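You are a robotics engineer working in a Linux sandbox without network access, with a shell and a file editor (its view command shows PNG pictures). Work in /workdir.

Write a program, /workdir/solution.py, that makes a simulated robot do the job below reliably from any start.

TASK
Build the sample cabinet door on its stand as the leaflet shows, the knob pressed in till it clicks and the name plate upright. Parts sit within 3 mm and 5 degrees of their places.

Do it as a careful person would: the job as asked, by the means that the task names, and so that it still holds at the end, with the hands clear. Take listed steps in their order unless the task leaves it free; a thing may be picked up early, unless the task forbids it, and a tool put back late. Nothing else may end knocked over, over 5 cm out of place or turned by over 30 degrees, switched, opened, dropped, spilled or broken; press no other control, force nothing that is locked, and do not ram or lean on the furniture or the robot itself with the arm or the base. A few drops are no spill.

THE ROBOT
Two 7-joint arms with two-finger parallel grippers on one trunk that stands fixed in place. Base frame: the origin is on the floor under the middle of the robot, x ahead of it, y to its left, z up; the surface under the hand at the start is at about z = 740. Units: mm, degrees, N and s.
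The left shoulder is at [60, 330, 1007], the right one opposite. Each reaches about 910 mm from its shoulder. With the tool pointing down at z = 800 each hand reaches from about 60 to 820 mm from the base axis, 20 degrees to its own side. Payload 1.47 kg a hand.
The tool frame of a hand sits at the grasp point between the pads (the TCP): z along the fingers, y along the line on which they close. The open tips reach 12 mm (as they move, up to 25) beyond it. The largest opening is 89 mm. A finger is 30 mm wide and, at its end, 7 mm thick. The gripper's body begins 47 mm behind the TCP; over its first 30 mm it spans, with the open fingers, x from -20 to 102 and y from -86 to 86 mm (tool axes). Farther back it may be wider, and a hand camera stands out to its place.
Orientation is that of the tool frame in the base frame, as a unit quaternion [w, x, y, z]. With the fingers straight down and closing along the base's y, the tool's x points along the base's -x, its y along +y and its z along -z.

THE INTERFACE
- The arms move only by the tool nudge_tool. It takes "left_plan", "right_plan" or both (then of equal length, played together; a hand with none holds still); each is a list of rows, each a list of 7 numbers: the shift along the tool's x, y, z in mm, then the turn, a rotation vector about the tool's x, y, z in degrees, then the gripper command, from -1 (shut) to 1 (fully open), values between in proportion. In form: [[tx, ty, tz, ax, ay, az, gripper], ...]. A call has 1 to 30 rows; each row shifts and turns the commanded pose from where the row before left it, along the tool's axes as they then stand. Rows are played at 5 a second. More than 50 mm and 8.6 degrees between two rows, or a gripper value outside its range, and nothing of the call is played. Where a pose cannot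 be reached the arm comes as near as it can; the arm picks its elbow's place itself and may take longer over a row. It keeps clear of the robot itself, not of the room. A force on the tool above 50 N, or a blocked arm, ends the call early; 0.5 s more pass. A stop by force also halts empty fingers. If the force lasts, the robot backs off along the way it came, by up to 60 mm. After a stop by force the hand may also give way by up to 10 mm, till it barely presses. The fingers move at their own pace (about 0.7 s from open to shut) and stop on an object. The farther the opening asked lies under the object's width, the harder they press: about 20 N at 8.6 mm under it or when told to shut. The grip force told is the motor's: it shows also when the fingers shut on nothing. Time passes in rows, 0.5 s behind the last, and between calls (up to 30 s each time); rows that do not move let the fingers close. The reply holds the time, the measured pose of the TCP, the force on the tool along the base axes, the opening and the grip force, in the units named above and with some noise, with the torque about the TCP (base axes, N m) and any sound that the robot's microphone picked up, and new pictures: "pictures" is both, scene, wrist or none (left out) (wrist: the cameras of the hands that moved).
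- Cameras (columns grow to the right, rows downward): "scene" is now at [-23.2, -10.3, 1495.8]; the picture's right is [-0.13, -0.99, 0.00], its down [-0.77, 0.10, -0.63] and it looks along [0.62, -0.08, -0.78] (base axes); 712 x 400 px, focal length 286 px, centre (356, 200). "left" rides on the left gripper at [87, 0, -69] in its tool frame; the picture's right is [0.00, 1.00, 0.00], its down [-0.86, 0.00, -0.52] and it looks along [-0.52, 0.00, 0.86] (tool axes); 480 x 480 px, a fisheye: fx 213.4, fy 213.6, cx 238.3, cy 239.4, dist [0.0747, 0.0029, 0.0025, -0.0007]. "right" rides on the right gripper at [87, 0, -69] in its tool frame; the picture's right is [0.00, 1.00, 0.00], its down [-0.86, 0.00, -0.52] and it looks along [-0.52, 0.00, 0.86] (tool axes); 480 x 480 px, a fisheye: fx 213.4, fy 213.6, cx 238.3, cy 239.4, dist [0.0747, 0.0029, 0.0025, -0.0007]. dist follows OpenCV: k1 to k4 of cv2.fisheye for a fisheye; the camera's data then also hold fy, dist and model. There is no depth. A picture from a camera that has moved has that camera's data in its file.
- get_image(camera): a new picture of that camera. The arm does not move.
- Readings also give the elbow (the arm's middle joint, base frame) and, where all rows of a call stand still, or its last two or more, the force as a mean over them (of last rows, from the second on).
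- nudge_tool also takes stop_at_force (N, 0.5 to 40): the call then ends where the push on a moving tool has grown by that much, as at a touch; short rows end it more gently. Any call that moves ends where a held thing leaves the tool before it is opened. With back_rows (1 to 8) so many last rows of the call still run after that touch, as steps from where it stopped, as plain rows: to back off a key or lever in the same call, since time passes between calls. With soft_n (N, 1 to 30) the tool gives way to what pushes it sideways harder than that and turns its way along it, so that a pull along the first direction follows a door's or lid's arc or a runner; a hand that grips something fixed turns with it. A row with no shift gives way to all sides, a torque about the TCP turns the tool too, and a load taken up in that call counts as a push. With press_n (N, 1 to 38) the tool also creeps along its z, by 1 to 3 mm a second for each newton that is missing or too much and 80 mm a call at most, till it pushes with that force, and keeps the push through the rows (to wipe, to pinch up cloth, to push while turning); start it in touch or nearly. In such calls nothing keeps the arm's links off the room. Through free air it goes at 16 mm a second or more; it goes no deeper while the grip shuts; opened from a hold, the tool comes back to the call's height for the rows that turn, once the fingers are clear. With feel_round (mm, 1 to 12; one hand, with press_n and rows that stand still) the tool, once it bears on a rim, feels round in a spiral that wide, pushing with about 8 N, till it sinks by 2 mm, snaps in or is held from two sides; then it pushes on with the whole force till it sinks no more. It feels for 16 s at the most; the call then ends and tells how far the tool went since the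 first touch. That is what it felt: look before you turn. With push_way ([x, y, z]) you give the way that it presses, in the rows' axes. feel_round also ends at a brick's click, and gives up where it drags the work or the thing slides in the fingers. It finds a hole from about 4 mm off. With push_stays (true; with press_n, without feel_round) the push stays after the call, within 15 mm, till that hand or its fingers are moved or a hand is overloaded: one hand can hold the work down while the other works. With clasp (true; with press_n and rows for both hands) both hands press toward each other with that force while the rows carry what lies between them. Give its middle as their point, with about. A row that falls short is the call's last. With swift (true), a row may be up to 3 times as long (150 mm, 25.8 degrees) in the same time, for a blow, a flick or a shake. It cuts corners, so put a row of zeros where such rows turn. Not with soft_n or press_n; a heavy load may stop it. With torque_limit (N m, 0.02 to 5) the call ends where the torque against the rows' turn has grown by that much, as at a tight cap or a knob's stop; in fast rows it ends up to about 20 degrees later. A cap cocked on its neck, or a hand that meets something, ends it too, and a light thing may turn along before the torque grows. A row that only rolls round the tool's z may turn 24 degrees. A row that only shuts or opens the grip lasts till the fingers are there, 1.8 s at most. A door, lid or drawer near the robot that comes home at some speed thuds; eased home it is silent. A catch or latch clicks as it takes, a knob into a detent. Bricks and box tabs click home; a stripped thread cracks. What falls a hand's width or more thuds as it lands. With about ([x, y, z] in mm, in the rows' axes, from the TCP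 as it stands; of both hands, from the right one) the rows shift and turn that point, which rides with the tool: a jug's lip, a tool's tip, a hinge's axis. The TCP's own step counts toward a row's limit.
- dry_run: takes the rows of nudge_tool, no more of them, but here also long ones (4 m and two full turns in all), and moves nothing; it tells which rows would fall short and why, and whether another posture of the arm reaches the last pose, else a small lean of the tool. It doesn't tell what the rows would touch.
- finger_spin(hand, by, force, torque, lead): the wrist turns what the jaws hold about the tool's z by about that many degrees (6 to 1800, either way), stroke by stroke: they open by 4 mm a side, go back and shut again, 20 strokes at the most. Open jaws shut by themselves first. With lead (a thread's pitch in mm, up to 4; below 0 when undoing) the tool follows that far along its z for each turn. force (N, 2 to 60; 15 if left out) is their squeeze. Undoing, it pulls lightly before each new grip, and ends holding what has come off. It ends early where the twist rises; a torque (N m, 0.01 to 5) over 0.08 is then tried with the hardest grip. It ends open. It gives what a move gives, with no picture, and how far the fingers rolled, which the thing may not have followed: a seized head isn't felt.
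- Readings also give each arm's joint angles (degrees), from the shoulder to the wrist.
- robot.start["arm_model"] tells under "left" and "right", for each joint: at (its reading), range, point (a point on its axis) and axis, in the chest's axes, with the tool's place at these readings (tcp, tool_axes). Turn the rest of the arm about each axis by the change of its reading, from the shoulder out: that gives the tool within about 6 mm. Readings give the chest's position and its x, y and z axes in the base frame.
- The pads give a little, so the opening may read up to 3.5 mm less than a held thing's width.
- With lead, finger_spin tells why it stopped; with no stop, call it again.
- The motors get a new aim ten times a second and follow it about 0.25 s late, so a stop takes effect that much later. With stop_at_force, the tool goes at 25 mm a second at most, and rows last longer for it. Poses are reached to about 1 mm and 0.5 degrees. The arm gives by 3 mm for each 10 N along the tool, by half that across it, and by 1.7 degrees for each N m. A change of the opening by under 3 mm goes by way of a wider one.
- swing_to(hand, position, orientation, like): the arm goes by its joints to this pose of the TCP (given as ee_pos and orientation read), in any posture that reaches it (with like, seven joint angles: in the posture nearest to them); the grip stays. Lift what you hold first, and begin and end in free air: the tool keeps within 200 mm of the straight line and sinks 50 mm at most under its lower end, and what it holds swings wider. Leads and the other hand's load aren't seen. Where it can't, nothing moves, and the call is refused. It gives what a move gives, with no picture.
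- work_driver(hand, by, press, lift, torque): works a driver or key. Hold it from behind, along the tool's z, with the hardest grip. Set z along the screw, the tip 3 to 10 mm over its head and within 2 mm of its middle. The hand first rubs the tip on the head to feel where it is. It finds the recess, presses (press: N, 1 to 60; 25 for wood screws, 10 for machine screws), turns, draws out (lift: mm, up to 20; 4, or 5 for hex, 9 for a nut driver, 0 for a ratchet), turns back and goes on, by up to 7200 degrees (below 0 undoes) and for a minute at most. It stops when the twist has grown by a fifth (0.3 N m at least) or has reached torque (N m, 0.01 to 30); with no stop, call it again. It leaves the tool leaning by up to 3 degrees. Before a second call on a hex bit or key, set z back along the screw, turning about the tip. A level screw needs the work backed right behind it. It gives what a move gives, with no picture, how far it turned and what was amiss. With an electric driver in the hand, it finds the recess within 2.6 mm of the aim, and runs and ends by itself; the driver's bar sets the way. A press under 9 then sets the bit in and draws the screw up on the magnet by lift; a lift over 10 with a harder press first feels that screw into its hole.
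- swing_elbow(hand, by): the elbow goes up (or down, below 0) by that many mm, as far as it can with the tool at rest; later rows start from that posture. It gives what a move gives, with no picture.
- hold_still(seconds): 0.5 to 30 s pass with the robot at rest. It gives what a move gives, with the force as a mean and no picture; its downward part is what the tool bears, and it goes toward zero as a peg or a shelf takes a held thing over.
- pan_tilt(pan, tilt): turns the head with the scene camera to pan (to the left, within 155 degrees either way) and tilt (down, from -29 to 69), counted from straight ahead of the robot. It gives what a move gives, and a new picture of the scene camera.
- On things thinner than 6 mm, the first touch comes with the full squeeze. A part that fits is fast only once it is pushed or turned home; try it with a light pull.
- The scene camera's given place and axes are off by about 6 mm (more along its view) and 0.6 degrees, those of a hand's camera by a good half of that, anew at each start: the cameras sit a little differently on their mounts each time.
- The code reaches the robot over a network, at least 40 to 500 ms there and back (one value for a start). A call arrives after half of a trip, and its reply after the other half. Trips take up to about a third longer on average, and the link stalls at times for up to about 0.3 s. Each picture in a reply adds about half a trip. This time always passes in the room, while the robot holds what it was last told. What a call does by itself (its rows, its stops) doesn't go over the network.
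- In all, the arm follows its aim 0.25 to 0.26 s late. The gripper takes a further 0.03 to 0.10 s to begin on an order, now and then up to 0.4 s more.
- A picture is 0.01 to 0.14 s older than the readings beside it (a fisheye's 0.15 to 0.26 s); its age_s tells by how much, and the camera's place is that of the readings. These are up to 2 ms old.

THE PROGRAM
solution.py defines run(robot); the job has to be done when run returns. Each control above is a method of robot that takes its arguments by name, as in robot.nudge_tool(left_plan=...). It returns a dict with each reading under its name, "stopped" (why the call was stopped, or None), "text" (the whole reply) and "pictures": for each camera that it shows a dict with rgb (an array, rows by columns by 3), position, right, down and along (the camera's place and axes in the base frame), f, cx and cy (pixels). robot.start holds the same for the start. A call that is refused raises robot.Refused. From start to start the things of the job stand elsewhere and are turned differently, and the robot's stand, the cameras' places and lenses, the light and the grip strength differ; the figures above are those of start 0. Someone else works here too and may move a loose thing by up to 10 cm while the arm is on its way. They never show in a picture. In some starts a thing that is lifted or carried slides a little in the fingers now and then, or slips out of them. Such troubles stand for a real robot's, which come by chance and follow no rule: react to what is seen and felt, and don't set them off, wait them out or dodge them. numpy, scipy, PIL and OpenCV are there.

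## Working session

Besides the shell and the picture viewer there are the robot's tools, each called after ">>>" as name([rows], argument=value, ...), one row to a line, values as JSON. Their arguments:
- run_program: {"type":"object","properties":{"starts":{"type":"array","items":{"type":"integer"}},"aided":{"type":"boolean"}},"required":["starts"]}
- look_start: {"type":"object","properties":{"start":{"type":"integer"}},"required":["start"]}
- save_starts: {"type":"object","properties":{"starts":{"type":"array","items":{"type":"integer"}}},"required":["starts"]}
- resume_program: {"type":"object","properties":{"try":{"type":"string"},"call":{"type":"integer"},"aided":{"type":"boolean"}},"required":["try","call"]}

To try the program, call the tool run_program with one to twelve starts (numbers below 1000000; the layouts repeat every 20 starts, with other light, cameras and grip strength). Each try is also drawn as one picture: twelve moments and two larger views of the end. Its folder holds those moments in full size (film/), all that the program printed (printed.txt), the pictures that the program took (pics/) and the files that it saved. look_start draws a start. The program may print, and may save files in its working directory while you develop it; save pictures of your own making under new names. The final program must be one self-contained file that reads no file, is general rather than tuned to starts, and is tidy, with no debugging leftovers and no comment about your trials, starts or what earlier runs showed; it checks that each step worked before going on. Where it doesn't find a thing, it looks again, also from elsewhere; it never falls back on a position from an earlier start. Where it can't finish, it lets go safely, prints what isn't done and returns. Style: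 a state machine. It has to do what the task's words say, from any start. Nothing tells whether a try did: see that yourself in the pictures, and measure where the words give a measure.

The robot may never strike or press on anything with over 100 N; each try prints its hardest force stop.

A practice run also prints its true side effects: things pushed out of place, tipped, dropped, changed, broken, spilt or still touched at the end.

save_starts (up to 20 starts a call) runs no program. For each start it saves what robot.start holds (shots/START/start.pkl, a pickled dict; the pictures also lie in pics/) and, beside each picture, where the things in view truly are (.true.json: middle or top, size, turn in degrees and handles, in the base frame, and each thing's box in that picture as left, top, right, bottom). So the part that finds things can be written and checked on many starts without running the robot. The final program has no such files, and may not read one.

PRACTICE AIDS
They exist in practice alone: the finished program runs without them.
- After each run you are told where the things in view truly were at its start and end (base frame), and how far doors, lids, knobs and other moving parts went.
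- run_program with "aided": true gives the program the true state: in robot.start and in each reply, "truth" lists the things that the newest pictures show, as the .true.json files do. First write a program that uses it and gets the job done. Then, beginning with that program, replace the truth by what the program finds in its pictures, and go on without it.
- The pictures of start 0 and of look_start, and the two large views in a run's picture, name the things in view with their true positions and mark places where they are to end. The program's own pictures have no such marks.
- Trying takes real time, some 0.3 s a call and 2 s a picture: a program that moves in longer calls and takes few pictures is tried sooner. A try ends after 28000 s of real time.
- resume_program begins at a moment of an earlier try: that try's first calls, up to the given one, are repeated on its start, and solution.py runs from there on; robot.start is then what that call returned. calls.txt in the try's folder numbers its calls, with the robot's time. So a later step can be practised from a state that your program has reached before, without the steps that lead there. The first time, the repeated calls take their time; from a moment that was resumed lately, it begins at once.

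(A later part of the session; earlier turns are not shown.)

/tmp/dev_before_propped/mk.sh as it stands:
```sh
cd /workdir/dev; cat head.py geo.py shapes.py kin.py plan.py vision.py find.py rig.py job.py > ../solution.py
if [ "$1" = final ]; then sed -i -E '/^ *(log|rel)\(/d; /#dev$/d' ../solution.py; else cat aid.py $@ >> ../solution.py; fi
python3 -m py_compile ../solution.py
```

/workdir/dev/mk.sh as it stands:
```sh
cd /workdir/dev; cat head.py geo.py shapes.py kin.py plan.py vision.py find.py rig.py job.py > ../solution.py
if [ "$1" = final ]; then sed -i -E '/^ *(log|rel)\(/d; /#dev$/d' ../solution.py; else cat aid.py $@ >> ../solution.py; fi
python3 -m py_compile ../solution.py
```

```bash
cd /workdir/dev; cat job.py
```

```text
# ---------------------------------------------------------------- the job

SIDE = {'left': 1, 'right': -1}
OTHER = {'left': 'right', 'right': 'left'}
TRIES = 9  # troubles with one part before the job is given up
AWKWARD = 16.0  # the cost of a plan above which it is worth laying the part down another way


class Builder:
    """The state machine. Each state is a method that returns the next state."""

    def __init__(self, robot):
        self.rig, self.bench = Rig(robot), Bench()
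        self.planner = Planner(self.rig.chains, self.bench)
        self.stand, self.todo = self.bench['stand'], list(STEPS)
        self.early = [step for step in STEPS if step.part not in PACKED]  # loose parts that may need moving first
        self.spots = []  # free places on the table
        self.doubts = {'knob'}  # parts that need a close look
        self.lost = None  # a body that is no longer where the bench has it
        self.barred = []  # grasps that have failed
        self.hand, self.grasp, self.pick, self.delivery = HANDS[0], None, None, None
        self.seat = None  # where the held part is going, in the stand's frame
        self.anchor = None  # how it was last known to lie in the hand
        self.parted = None  # where it left the hand or was last seen
        self.retreat = None  # the tool's way out of what it is in
        self.relay = None  # the plan of the hand that is to take the part over
        self.giver = None  # the grasp of the hand that is holding the part out
        self.troubles, self.surveys, self.surveyed = 0, 0, False

    def run(self):
        state = self.survey
        while state:
            try:
                state = state()
            except Trouble as trouble:
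                print(f'{self.step.part if self.todo else "end"}: {trouble}')
                self.troubles += 1
                state = self.recover if self.troubles < 2 * TRIES else None
        print('Not done: ' + ', '.join(step.part for step in self.todo) if self.todo else 'The door is built.')

    @property
    def step(self):
        return (self.early or self.todo)[0]

    @property
    def part(self):
        return self.bench[self.step.part]

    @property
    def way(self):
        return self.stand.T[:3, :3] @ self.step.way

    def goals(self):
        """The poses in which the part sits in its joint."""
        step, seat = self.step, self.stand.T @ self.step.seat
        return [Goal(seat @ turn, self.way, step.travel, step.slide, 0) for turn in self.part.shape.turns]

    def home(self, short=0.0):
        """The tool's pose when the part is so far short of its seat."""
        return shifted(self.stand.T @ self.seat @ inv(self.part.T), -short * self.way)

    def short(self):
        """How far the part is short of its seat."""
        return (self.home()[:3, 3] - self.rig.tool(self.hand)[:3, 3]) @ self.way

    # ---- moving and looking

    def around(self, hand):
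        """All that a hand has to keep clear of: the bench, the other arm and its load."""
        other = OTHER[hand]
        loads = [b.solids({other: self.rig.tool(other)}) for b in self.bench.values() if b.hand == other]
        return np.vstack([self.planner.obstacles(), grown(self.rig.arm(other), 10), *loads])

    def travel(self, hand, stretch):
        """Takes a hand along a free route to the start of a stretch. False if there is none."""
        rig, chain = self.rig, self.rig.chains[hand]
        load = next((b for b in self.bench.values() if b.hand == hand), None)
        boxes = hand_boxes(rig.opening(hand))
        path = self.planner.route(hand, rig.joints(hand), stretch.q, boxes, load, self.around(hand))
        if path is None:
            return False
        if hand == self.hand:
            self.retreat = None
        stops = [q for a, b in zip(path, path[1:])
                 for q in np.linspace(a, b, int((np.abs(a - b) / STRIDE).max()) + 2)[1:]]
        for q, T in zip(stops, [*chain.forward(stops)[0][:-1], stretch.T]):
            rig.swing(hand, T, q)
        return True

    def go(self, hand, T):
        """Takes a hand to T if that is free and in reach."""
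        obstacles = self.around(hand)
        free = clearance(solids(T, hand_boxes(self.rig.opening(hand))), obstacles)[0] > 25
        stretch = free and self.planner.stretch(hand, [T], obstacles, self.rig.joints(hand))
        return bool(stretch) and self.travel(hand, stretch)

    def park(self, hand):
        T = downward((230, 430 * SIDE[hand], 1100), 60 * SIDE[hand])
        if gap(self.rig.tool(hand), T)[0] > 20 and not self.go(hand, T):
            raise Trouble(f'the {hand} hand finds no way to its rest')

    def overview(self):
        """Pictures of the whole bench from the head and from above; each time from other places."""
        rig, shift = self.rig, ((0, 0), (40, -130), (40, 130))[self.surveys % 3]
        rig.call('pan_tilt', pan=shift[1] / 10 - 6, tilt=54)
        views = [rig.view('scene', rig.now['pictures']['scene'])]
        for hand in (h for h in HANDS if h not in rig.loads):
            rig.grip(hand, WIDEST)
            for x, y, yaw, lean in ((400, 220, 0, 0), (500, 20, 90, -10), (480, 200, 190, -10)):
                place = (x + shift[0], SIDE[hand] * y + shift[1] - 70, 1050)
                if self.go(hand, downward(place, SIDE[hand] * yaw, lean)):
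                    views.append(rig.look(hand))
            self.park(hand)
        return views

    def close_ups(self, point, count, hands=None, aside=-30):
        """Pictures of a point from the nearer hand, turned differently for each and as near as there is room."""
        views = []
        for hand in hands or sorted(HANDS, key=lambda h: -SIDE[h] * point[1]):
            if not views:
                self.park(OTHER[hand])
                self.rig.grip(hand, WIDEST)
            for yaw in () if views else (10, 100, 190, 280):
                for height in (110, 150, 200, 280):
                    T = downward(point + height * Z, SIDE[hand] * yaw)
                    if len(views) < count and self.go(hand, shifted(T, aside * T[:3, 0])):
                        views.append(self.rig.look(hand))
                        break
        return views

    def fence(self):
        """Keeps the hands off whatever may stand to the left and right of the kit."""
        kit = [b for b in self.bench.known(self.bench['leaflet']) if not b.hand]
        ys = np.concatenate([apply(b.T, b.shape.corners)[:, 1] for b in kit])
        spans = (ys.max() + 60, 1200), (-1200, ys.min() - 60)
        self.planner.unknown = [box(200, 1100, *span, TABLE, TABLE + 105) for span in spans]

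    def sight(self):
        """Looks how the part lies in the hand, from that hand and from the head. Returns the hand's picture."""
        view = self.rig.look(self.hand)
        if self.part.shape is KNOB:
            if self.bench.in_fingers(self.part, self.anchor, view):
                self.anchor = self.part.T
            return view
        views = [view, self.rig.look('scene')]
        for _ in range(3):
            if not self.bench.in_hand(self.part, self.anchor, views, self.grasp.width):
                break
            self.anchor = self.part.T
        return view

    # ---- states: finding

    def survey(self):
        """Looks over the bench for all that is not known."""
        bench, mounts, first = self.bench, list(self.rig.mounts.values()), not self.spots
        for hand in HANDS:
            self.park(hand)
        if self.lost:
            self.parted = self.lost.middle if self.lost is self.part else self.parted
            bench.put(self.lost, None)
        self.lost, self.surveyed, self.planner.unknown = None, False, [UNSEEN]
        views = self.overview()
        self.surveys += 1
        for name in ('stand', 'stile holder', 'panel holder', 'leaflet'):
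            if bench[name].T is None and bench.find(bench[name], views, mounts=mounts if first else ()) and first:
                bench.calibrate(views, mounts)
        if any(bench[name].T is None for name in ('stand', 'stile holder', 'panel holder')):
            raise Trouble('the stand or a holder is not to be seen')
        self.fence()
        if first:
            for hand in HANDS:
                views += self.close_ups((self.stand.middle + vec(300, -70, 800)) / 2, 3, [hand])
            bench.calibrate(views, mounts)
            self.spots = bare_spots(views)
        for name, body in bench.items():
            fell = self.parted if body is self.part and self.troubles % 3 else None
            if body.T is None and name != 'leaflet' and bench.find(body, views, self.surveys > 1, fell=fell):
                self.spots += [body.middle[:2]] if first else []
                self.doubts |= set() if first else {name}
        if first:
            bench.calibrate(views, mounts)
        self.fence()
        self.surveyed = True
        log('survey', *[k for k, b in bench.items() if b.T is None], *mounts)
        return self.choose

    def choose(self):
        """Turns to the next part; of the two rails it takes the one that lies the right way up."""
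        if self.todo and self.part.base is self.stand:
            self.todo.pop(0)
            self.troubles, self.barred = 0, []
        if not self.todo or self.troubles >= TRIES:
            return self.give_up
        bench, (lower, upper) = self.bench, (self.bench['lower rail'], self.bench['upper rail'])
        loose = all(b.T is not None and not b.base and not b.hand for b in (lower, upper))
        if loose and lower.T[2, 2] < upper.T[2, 2] - 0.5:
            bench['lower rail'], bench['upper rail'] = upper, lower
        if self.part.T is None:
            raise Trouble('the part is not to be seen')
        if self.part.hand:
            return self.reroute
        if self.step.part in self.doubts and not self.part.base:
            return self.examine
        return self.foresee if self.early else self.prepare

    def examine(self):
        """Looks closely how a loose part lies."""
        bench, part, marked = self.bench, self.part, len(self.part.shape.marks)
        views = self.close_ups(part.middle, 4, aside=20) if marked else self.close_ups(part.middle, 2)
        self.doubts.discard(self.step.part)
        if views and not (bench.find(part, views, True) if part.shape is KNOB else bench.follow(part, views)):
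            self.lost = part
            raise Trouble('the part is not where it seemed to be')
        if marked:
            part.T = rightly_turned(part, views, bench.known(part))
        return self.choose

    def trace(self):
        """Looks for a part that a hand has failed to take. It may have been moved, or have fallen over."""
        part = self.part
        if part.shape is KNOB:
            return self.examine
        views = self.close_ups(part.middle, 2) if part.base or self.troubles % 4 else []
        if views and self.bench.follow(part, views):
            return self.choose
        self.lost = part
        return self.survey

    def seek(self):
        """Looks for a part that has left the hand: in the seat or holder below that place, else all over the bench."""
        bench, step = self.bench, self.step
        seats = [(self.stand, step.seat)] if step.part != 'knob' or self.rig.clicked() else []
        if step.part in PACKED:
            seats.append((bench[PACKED[step.part][0]], pose(PACKED[step.part][1])))
        for base, seat in seats if self.parted is not None else ():
            point = apply(base.T @ seat, self.part.shape.middle)
            if norm((point - self.parted)[:2]) < 40 and bench.sits(self.part, base, seat, self.close_ups(point, 2)):
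                return self.choose
        return self.survey

    # ---- states: fetching

    def foresee(self):
        """Tries a loose part's step on the model. If the door would be in the way by then, the part is moved now."""
        done = [(self.bench[step.part], self.bench[step.part].T, step.seat) for step in STEPS[:STEPS.index(self.step)]]
        for body, _, seat in done:
            body.T = self.stand.T @ seat
        plan = self.planner.direct(self.part, self.goals(), patience=20)
        for body, T, _ in done:
            body.T = T
        log('foresee', self.step.part, plan and plan.cost)
        return self.go_on if plan and plan.cost < AWKWARD else self.prepare

    def go_on(self):
        """Leaves the loose part where it is till its turn comes."""
        self.early.pop(0)
        self.troubles, self.barred = 0, []
        return self.choose

    def prepare(self):
        """Plans the grasp; if no one grasp serves well, the part is first laid down another way or handed over."""
        planner, part, fences = self.planner, self.part, self.planner.unknown
        for planner.unknown in (fences, []):
            plans = [] if self.early else [planner.direct(part, self.goals(), self.barred)]
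            if not any(plan and plan.cost < AWKWARD for plan in plans):
                plans.append(planner.by_table(part, self.goals(), self.spots, self.barred))
                if not self.early and part.shape is not KNOB:
                    plans.append(planner.by_hand(part, self.goals(), self.barred))
            plan = min(filter(None, plans), key=lambda plan: plan.cost, default=None)
            if plan:
                _, self.grasp, self.pick, self.delivery, self.relay = plan
                self.hand = self.grasp.hand
                log('==', self.step.part, self.hand, self.grasp.width, plan.cost, 'lean', np.degrees(np.arccos(-0.99999 * vec((part.T @ self.grasp.G)[2, 2], (self.delivery.goal.T @ self.grasp.G)[2, 2]))), self.delivery.short, self.delivery.goal.travel, 'fence', len(planner.unknown), 't', self.rig.now['time'])
                return self.reach
            if self.early:
                return self.go_on
        self.fence()
        self.doubts.add(self.step.part)
        raise Trouble('no grasp serves')

    def check_part(self, within):
        """Looks at the part, which has to be within so many mm and degrees of where it was."""
        part, before = self.part, self.part.T
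        view = self.rig.look(self.hand)
        if not self.bench.follow(part, [view]):
            log('  unseen', self.bench.last.support, self.bench.last.seen)
            raise Trouble('the part is not where it was')
        if part.base:
            fit([(part, [view], moves(part.T, (1, 1, 0), (0.5, 0.5, 1)))], self.bench.known(), (4, 2))
        log('  seen', *gap(before @ self.grasp.G, part.T @ self.grasp.G), self.bench.last.support, self.bench.last.seen)
        if max(gap(before @ self.grasp.G, part.T @ self.grasp.G)) > within:
            raise Trouble('the part has been moved')

    def reach(self):
        """Brings the open hand before the part."""
        if not self.giver:
            self.park(OTHER[self.hand])
        self.rig.grip(self.hand, self.pick.opening)
        if not self.travel(self.hand, self.pick.stretch):
            self.barred.append(self.grasp)
            raise Trouble('no free route to the part')
        self.retreat = self.rig.aims[self.hand]
        self.check_part(6)
        return self.take

    def take(self):
        """Goes round the part with the fingers, and shuts them once it is seen between them."""
        rig, hand, part, grasp = self.rig, self.hand, self.part, self.grasp
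        T = part.T @ grasp.G
        self.retreat = shifted(T, -BACK_OFF * T[:3, 2])
        rig.line(hand, self.retreat)
        free = rig.line(hand, T, 5, stop_at_force=5) and not rig.touching(hand)
        if free:
            self.check_part(4)
            rig.settle(hand, part.T @ grasp.G, 0.9)
        if not free or rig.touching(hand):
            log('  touch', rig.now[hand + '_contact_force'], rig.tool(hand)[:3, 3] - T[:3, 3])
            self.barred.append(grasp)
            self.planner.wary = True
            raise Trouble('the fingers met something')
        log('  free', rig.now[hand + '_mean force'])
        offset = (inv(rig.tool(hand)) @ part.T - inv(grasp.G))[:3, 3]
        for opening in (grasp.width - 12, 0):  # fingers that shut on nothing grow longer and could meet the table
            rig.grip(hand, opening)
            log('  grip', rig.opening(hand), rig.now[hand + '_gripper_force'])
            if abs(rig.opening(hand) - grasp.width + 1) > 3:
                self.barred.append(grasp)
                self.lost = None if part.base or self.giver else part
                raise Trouble('the fingers did not shut on the part')
        part.T, part.hand, part.base = shifted(inv(grasp.G), offset * (1, 0, 1)), hand, None
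        rig.loads[hand], rig.sounds, self.anchor = grasp.width, '', part.T
        self.doubts.discard(self.step.part)
        self.planner.wary, self.parted = False, None
        return self.take_over if self.giver else self.lift

    def lift(self):
        """Draws the part up, clear of its holder and its neighbours."""
        rig, hand = self.rig, self.hand
        self.retreat = shifted(rig.aims[hand], LIFT * Z)
        if not rig.line(hand, self.retreat, 5, stop_at_force=15):
            raise Trouble('the part does not come up')
        self.sight()
        return self.carry

    def reroute(self):
        """Plans anew for the part as it is held: to its seat, or else down onto the table."""
        part, near = self.part, self.rig.joints(self.hand)
        self.grasp = self.grasp._replace(G=inv(part.T))
        unfit = self.early or self.troubles >= TRIES or self.stand.T is None or self.step.part in self.doubts
        seats = [] if unfit else self.goals()
        for goals in (seats, sum(self.planner.lay_goals(part, self.spots), [])):
            found = [d for d in (self.planner.place(part, self.grasp, near, goal) for goal in goals) if d]
            if found:
                self.delivery = min(found, key=lambda d: d.cost)
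                return self.carry
        raise Trouble('no place in reach for the part')

    def carry(self):
        """Takes the part to its joint, or to its place on the table."""
        self.park(OTHER[self.hand])
        if not self.travel(self.hand, self.delivery.stretch):
            raise Trouble('no free route with the part')
        self.retreat = self.rig.aims[self.hand]
        return self.hold_out if self.relay else self.align if self.delivery.goal.travel else self.lay

    def hold_out(self):
        """Holds the part where the other hand is to take it; to that hand it is like a part at rest."""
        self.sight()
        self.rig.settle(self.hand, self.delivery.goal.T @ inv(self.part.T))
        self.giver = self.grasp._replace(G=inv(self.part.T))
        self.part.T, self.part.hand = self.delivery.goal.T, None
        _, self.grasp, self.pick, self.delivery, self.relay = self.relay
        self.hand, self.retreat = self.grasp.hand, None
        return self.reach

    def take_over(self):
        """Takes the first hand off the part."""
        rig, giver = self.rig, self.giver
        self.giver, self.retreat = None, None
        rig.grip(giver.hand, slack(giver.width))
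        rig.shift(giver.hand, -APART * rig.aims[giver.hand][:3, 2], 10)
        self.sight()
        return self.carry

    def lay(self):
        """Lowers the part onto the table and lets go."""
        rig, hand, part, goal = self.rig, self.hand, self.part, self.delivery.goal
        self.sight()
        rig.line(hand, shifted(goal.T @ inv(part.T), HOVER * Z))
        rig.shift(hand, (self.delivery.short - HOVER - 1) * Z, 1.5, stop_at_force=3)
        self.let_go(goal.T, BACK_OFF)
        self.doubts.add(self.step.part)
        self.troubles, self.barred = self.troubles + 1, []
        return self.go_on if self.early else self.choose

    def let_go(self, T, distance):
        """Opens the hand on the part, which stays at T, and draws back."""
        rig, hand = self.rig, self.hand
        self.part.T, self.part.hand = T, None
        self.retreat = shifted(rig.aims[hand], -distance * rig.aims[hand][:3, 2])
        rig.grip(hand, slack(self.grasp.width))
        rig.line(hand, self.retreat, 10)

    # ---- states: joining

    def check_door(self, views):
        """Brings the stand's place up to date; it has to be about where it was."""
        before = self.stand.T
        if not self.bench.follow(self.stand, views) and not self.bench.follow(self.stand, [self.rig.look('scene')]):
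            log('  door unseen', self.bench.last.support, self.bench.last.seen)
            self.lost = self.stand
            raise Trouble('the stand is not where it was')
        log('  door', (inv(before) @ self.stand.T)[:2, 3], yaw_of(inv(before) @ self.stand.T), self.bench.last.support, self.bench.last.seen)
        if max(gap(before, self.stand.T)) > 6:
            raise Trouble('the stand has been moved')

    def align(self):
        """Looks at the part and its joint; a wide part that hides the joint is first held aside."""
        rig, hand = self.rig, self.hand
        self.seat = inv(self.stand.T) @ self.delivery.goal.T
        views = [self.sight()]
        if self.part.shape is CROWN:
            across = self.stand.T[:3, 1]
            rig.shift(hand, -100 * across * np.sign(across @ self.stand.middle))
            views.append(rig.look(hand))
            rig.line(hand, self.retreat)
        self.check_door(views)
        self.retreat = self.home(self.step.travel + HOVER)
        rig.line(hand, self.retreat)
        if not rig.line(hand, self.home(self.step.travel + 6), 5, stop_at_force=4):
            raise Trouble('the part met something before its joint')
        self.check_door([self.sight()] + views[1:])
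        return self.click if self.part.shape is KNOB else self.enter

    def probes(self, spread=1.0, sag=0.0):
        """Sets the part just before its joint, again and again, with a new look now and then.

        The places lie on a spiral; in every third round, on the line along which the part can swivel in the fingers.
        For a part that tends to sag they lie that much higher, and rise further as the search goes on.
        """
        rig, hand, step = self.rig, self.hand, self.step
        pitch, joint = (0.55, 0.8, 0.45, 1.1)[self.troubles % 4], (self.stand.T @ self.seat)[:3, 3]
        for k in range(20):
            if k:
                rig.shift(hand, -self.way * (step.travel + 3 - self.short()))
            if k % 6 == 2:
                self.sight()
            out = np.sqrt(max(0, k - 1))
            aside = self.stand.T[:3, :3] @ (rot(step.way, 137.5 * k + 50 * self.troubles) @ X * spread * pitch * out)
            if self.troubles % 3 == 2:
                aside = unit(np.cross(self.way, rig.aims[hand][:3, 1])) * 0.6 * k * (-1) ** k
            twist = pivot(joint, self.way, 0.15 * out * np.sin(1.7 * k))
            rig.settle(hand, shifted(twist @ self.home(step.travel + 3), aside + sag * (1 + k / 6) * Z))
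            rel(self, 'aligned')
            yield
        raise Trouble('the part does not go in')

    def enter(self):
        """Feels for the joint with light touches; the plate, held stiffly, can also be slid round on its rim."""
        rig, hand, travel = self.rig, self.hand, self.step.travel
        entered = travel - min(5, travel / 2)
        for _ in self.probes():
            rig.shift(hand, self.way * (3 + min(10, travel)), 1.5, stop_at_force=3)
            rel(self, 'entered')
            if self.short() >= entered and self.part.shape is PLATE:
                rig.press(hand, self.way, 8, feel_round=2.5)
                rel(self, 'felt')
            if self.short() < entered:
                return self.insert

    def insert(self):
        """Slides the part down its joint and presses it home."""
        rig, hand, end = self.rig, self.hand, self.delivery.short
        while self.short() > end + 1:
            before = self.short()
            rig.shift(hand, self.way * min(80, before - end), 4, stop_at_force=6)
            rel(self, 'on')
            if self.short() > before - 2:
                break
        if not end:
            rig.press(hand, self.way, 12)
            rel(self, 'pressed')
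            rig.shift(hand, -3.5 * self.way)
        if self.short() > self.step.slide + 3:
            raise Trouble('the part sticks in its joint')
        return self.release

    def click(self):
        """Pushes the knob in till it is heard to click, and eases the door back. Failing that, it is gripped afresh."""
        rig, hand = self.rig, self.hand
        self.doubts.add(self.step.part)
        for _ in self.probes((0.7, 1, 1.8), sag=0.5):
            for force, short in ((3, np.inf), (5, 2.5), (7, 0)):
                rig.shift(hand, self.way * (self.short() + 11), 0.8, stop_at_force=force)
                rig.call('hold_still', seconds=0.5)
                rel(self, 'pushed')
                if rig.clicked():
                    rig.shift(hand, self.way * self.short(), 2)
                    return self.release
                if self.short() > short:
                    break

    def release(self):
        """Lets go of the part in its joint."""
        depth = self.step.travel - self.delivery.short
        self.let_go(self.stand.T @ self.seat, BACK_OFF + max(0, depth - 60))
        return self.verify

    def verify(self):
        """Looks whether the part sits where it should."""
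        part = self.part
        if not self.bench.sits(part, self.stand, self.seat, [self.rig.look(self.hand)]):
            self.parted, part.T = part.middle, None
            raise Trouble('the part is not seen in its seat')
        return self.choose

    # ---- states: trouble and the end

    def recover(self):
        """Takes the hand out of whatever it is in, and goes on from what is known. An empty hand opens first."""
        rig, hand = self.rig, self.hand
        if self.todo and self.part.hand and hand not in rig.loads:
            self.parted = apply(rig.tool(hand), self.part.middle)
            self.part.hand, self.part.T = None, None
        if self.pick and hand not in rig.loads:
            rig.grip(hand, self.pick.opening)
        if self.retreat is not None:
            rig.line(hand, self.retreat, 5, stop_at_force=20)
            self.retreat = None
        giver, self.giver, self.relay = self.giver, None, None
        if giver:
            self.hand = self.part.hand = giver.hand
            self.grasp, self.anchor, self.part.T = giver, inv(giver.G), inv(giver.G)
            return self.recover
        if not self.todo or self.troubles >= TRIES:
            return self.give_up
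        if self.lost or not self.surveyed:
            return self.survey
        if self.part.T is None:
            return self.seek
        return self.choose if self.part.hand else self.trace

    def give_up(self):
        """Puts down what a hand still holds, and takes both hands out of the way."""
        if self.todo and self.part.hand:
            return self.reroute if self.troubles < TRIES + 4 else self.set_down
        if self.early and self.surveyed:
            return self.go_on
        for hand in HANDS:
            self.park(hand)

    def set_down(self):
        """Lowers a part that cannot be carried anywhere till it rests on something, and lets go."""
        rig, hand = self.rig, self.hand
        rig.shift(hand, (TABLE - rig.tool(hand)[2, 3]) * Z, 4, stop_at_force=3)
        self.let_go(rig.tool(hand) @ self.part.T, BACK_OFF)
        return self.give_up


def run(robot):
    Builder(robot).run()
```

```bash
cd /workdir/dev; cat head.py rig.py aid.py; cat st.sh lf.sh lg.sh
```

```text
"""Builds the sample cabinet door on its stand.

The program keeps a model of the bench made of boxes. It finds the things in pictures,
plans every grasp and arm motion against that model, looks again before each grasp and
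each joint, and makes the joints by touch.
"""
from collections import namedtuple
from itertools import product

import cv2
import numpy as np
from scipy import ndimage
from scipy.sparse.csgraph import dijkstra
from scipy.spatial.transform import Rotation


# ---------------------------------------------------------------- the robot

class Trouble(Exception):
    """A step did not go as planned."""


class Refusal(Trouble):
    """The robot did not take an order."""


class Rig:
    """The robot's controls, its latest readings, and how its cameras sit on their mounts."""

    def __init__(self, robot):
        self.robot, self.now = robot, robot.start
        chest = pose(self.now['chest position'], np.array(self.now['chest axes']).T)
        self.chains = {h: Chain(self.now['arm_model'][h], chest) for h in HANDS}
        self.orders = {h: 1.0 for h in HANDS}
        self.loads, self.sounds = {}, ''
        self.aims = {h: self.tool(h) for h in HANDS}
        self.mounts = {name: np.zeros(6) for name in (*HANDS, 'scene')}

    def call(self, control, **arguments):
        try:
            self.now = getattr(self.robot, control)(**arguments)
        except self.robot.Refused as refusal:
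            raise Refusal(f'{control} was refused: {refusal}')
        self.sounds += str(self.now.get('heard') or '')
        for hand, width in list(self.loads.items()):
            if self.opening(hand) < max(1.5, width - 6):
                del self.loads[hand]
                self.aims[hand] = self.tool(hand)
                raise Trouble(f'the {hand} hand lost its load')
        return self.now

    def clicked(self):
        return 'snap' in self.sounds or 'click' in self.sounds

    def tool(self, hand):
        w, x, y, z = self.now[f'{hand}_orientation']
        return pose(self.now[f'{hand}_ee_pos'], Rotation.from_quat([x, y, z, w]).as_matrix())

    def joints(self, hand):
        return vec(*self.now[f'{hand}_joint angles'])

    def opening(self, hand):
        return float(np.clip(self.now[f'{hand}_opening'], 0, WIDEST))

    def touching(self, hand):
        """Whether an empty hand at rest bears on something."""
        return norm(vec(*self.call('hold_still', seconds=0.5)[f'{hand}_mean force'])) > 2.5

    def arm(self, hand):
        """The solids of one arm and its hand as they stand."""
        links = self.chains[hand].forward(self.joints(hand))[1][0]
        return np.vstack([solids(self.tool(hand), hand_boxes(self.opening(hand)))[0], links])

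    def play(self, hand, steps, **options):
        rows = [[*map(float, step), self.orders[hand]] for step in steps]
        return self.call('nudge_tool', **{f'{hand}_plan': rows}, **options)

    def line(self, hand, T, step=20.0, **options):
        """Moves the tool straight from its last aim to T. False if a force stopped it."""
        start = self.aims[hand]
        distance, angle = gap(start, T)
        n = int(max(distance / step, angle / 6)) + 1
        way = [blend(start, T, t) for t in np.linspace(0, 1, n + 1)]
        steps = [np.r_[D[:3, 3], rotvec(D[:3, :3])] for D in (inv(a) @ b for a, b in zip(way, way[1:]))]
        stopped = any(self.play(hand, steps[k:k + 30], **options)['stopped'] for k in range(0, n, 30))
        self.aims[hand] = self.tool(hand) if stopped else T
        return not stopped

    def shift(self, hand, d, step=20.0, **options):
        return self.line(hand, shifted(self.aims[hand], d), step, **options)

    def settle(self, hand, T, within=0.5):
        """Moves to T through free air, and corrects the aim till the tool reads as there."""
        self.line(hand, T)
        for _ in range(3):
            distance, angle = gap(self.tool(hand), T)
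            if distance < within and angle < 0.25:
                break
            self.aims[hand] = blend(T, self.tool(hand), 0.8)
            self.line(hand, T)

    def swing(self, hand, T, q):
        """Goes by the joints to T in the posture q; where that is refused, by short straight moves along that way."""
        x, y, z, w = Rotation.from_matrix(T[:3, :3]).as_quat()
        try:
            self.call('swing_to', hand=hand, position=T[:3, 3].tolist(), orientation=[w, x, y, z], like=q.tolist())
            free, self.aims[hand] = not self.now['stopped'], T
        except Refusal:
            log('  REFUSED', self.joints(hand), q, self.joints('left'), self.joints('right'))
            way = self.chains[hand].forward(np.linspace(self.joints(hand), q, 5))[0]
            free = all(self.line(hand, stop) for stop in (*way[1:-1], T))
        if not free or max(gap(self.tool(hand), T)) > 10:
            self.aims[hand] = self.tool(hand)
            raise Trouble(f'the {hand} arm was stopped on its way')

    def grip(self, hand, opening):
        self.loads.pop(hand, None)
        self.orders[hand] = float(np.clip(2 * opening / WIDEST - 1, -1, 1))
        self.play(hand, [np.zeros(6)])

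    def press(self, hand, way, force, rows=5, **options):
        """Creeps along way till the tool pushes with this force."""
        way = self.tool(hand)[:3, :3].T @ way
        self.play(hand, np.zeros((rows, 6)), press_n=force, push_way=way.tolist(), **options)
        self.aims[hand] = self.tool(hand)

    def look(self, camera):
        self.call('hold_still', seconds=0.5)
        return self.view(camera, self.robot.get_image(camera=camera)['pictures'][camera])

    def view(self, camera, data):
        blocks = [solids(self.tool(h), finger_boxes(self.opening(h)))[0] if h == camera else self.arm(h) for h in HANDS]
        return View(data, self.mounts[camera], {h: self.tool(h) for h in HANDS}, np.vstack(blocks))




import pickle, traceback
np.set_printoptions(precision=2, suppress=True, linewidth=200)
def yaw_of(T):
    return np.degrees(np.arctan2(T[1, 0], T[0, 0]))


SHOTS = []; LOG = open('log.txt', 'w'); _print = print
def log(*a):
    _print(*[np.round(x, 1 if isinstance(x, np.ndarray) else 2) if isinstance(x, (np.ndarray, float)) else x for x in a], file=LOG, flush=True)
def print(*a):
    log('PRINT', *a); _print(*a)
_call = Rig.call; _view = Rig.view; N = [0]
def call(self, control, **kw):
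    try: return _call(self, control, **kw)
    finally:
        r = self.now
        ex = {k: v for k, v in r.items() if not k.startswith(('left_', 'right_', 'chest', 'head', 'stopped in')) and k not in ('text', 'time', 'truth', 'pictures') and v and 'allow' not in k and 'so far' not in k}
        if 'as much as was asked' in str(ex.get('stopped')): del ex['stopped']
        if ex: log('   !', control, r['time'], {k[-30:]: (v[-110:] if isinstance(v, str) else v) for k, v in ex.items()})
def look(self, camera):
    self.call('hold_still', seconds=0.5)
    g = self.robot.get_image(camera=camera); self.truth = g.get('truth')
    return self.view(camera, g['pictures'][camera])
def view(self, camera, data):
    v = _view(self, camera, data); tr = getattr(self, 'truth', None) or self.now.get('truth') or []; self.truth = None
    if isinstance(tr, dict): tr = tr['things']
    B = BUILDER[0].bench; names = {id(b): k for k, b in B.items()}
    SHOTS.append(dict(tag='/'.join(f.name for f in traceback.extract_stack()[-5:-1] if f.name not in ('look', 'run')), name=camera, data={**data, 'rgb': cv2.imencode('.jpg', data['rgb'], [cv2.IMWRITE_JPEG_QUALITY, 97, cv2.IMWRITE_JPEG_SAMPLING_FACTOR, cv2.IMWRITE_JPEG_SAMPLING_FACTOR_444])[1]}, tools=v.tools, blocks=v.blocks, truth=tr, time=self.now['time'],
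                      joints={h: self.joints(h) for h in HANDS}, opening={h: self.opening(h) for h in HANDS}, model=self.robot.start.get('arm_model'),
                      mount=v.mount.copy(), bodies={k: (b.T, b.hand, b.base and names[id(b.base)], b.seat) for k, b in B.items()}))
    log('     #%d' % (len(SHOTS) - 1), camera, self.now['time'])
    return v
Rig.call, Rig.look, Rig.view = call, look, view
def rel(self, tag):
    D = inv(self.stand.T) @ self.rig.tool(self.hand) @ self.part.T @ inv(self.seat)
    log('  ', tag, apply(D, self.seat[:3, 3]) - self.seat[:3, 3], self.rig.now[self.hand + '_contact_force'])
BUILDER = []
def run(robot):
    b = Builder(robot); BUILDER.append(b)
    try: experiment(b) if 'experiment' in globals() else b.run()
    finally: pickle.dump(SHOTS, open('shots.pkl', 'wb'))
for d in /workdir/runs/$1_*; do echo -n "$(basename $d): "; awk '/^==/{if(p)printf "%s:%d%s ",p,n,s; p=$2; n=0; s=""} /aligned/{n++} /SLID/{s=s"s"} /PRINT/&&!/built/{s=s"!"} END{printf "%s:%d%s\n",p,n,s}' $d/log.txt; done
# lf.sh RUNDIR from [to] [max]: compact log
sh /workdir/dev/lg.sh $1 "$2" "$3" 60000 | sed 's/pool \[[^|]*|//g; s/ blobs [^|]*|//g; s/np.float64//g; s/\(\.[0-9][0-9]\)[0-9]*/\1/g; s/survey \[[^|]*|/survey|/g; s/aligned[^|]*| entered[^|]*|/p/g; s/ free [^|]*|//g; s/\(#[0-9]*\)\(|#[0-9]*\)*|\(#[0-9]*\)/\1-\3/g; s/ ! swing_to[^|]*|/ !swing|/g' | cut -c1-${4:-4000}
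# lg.sh RUNDIR 'from regex' 'to regex' [max]
awk -v a="$2" -v b="$3" '$0~a{on=1} on&&b!=""&&$0~b{exit} on' /workdir/runs/$1/log.txt | sed 's/^ *#\([0-9]*\) .*/#\1/; s/  */ /g; s/\[ /[/g' | tr '\n' '|' | cut -c1-${4:-3000}; echo
```

```bash
cd /workdir; sh dev/mk.sh; wc -l solution.py
```

```text
2022 solution.py
```

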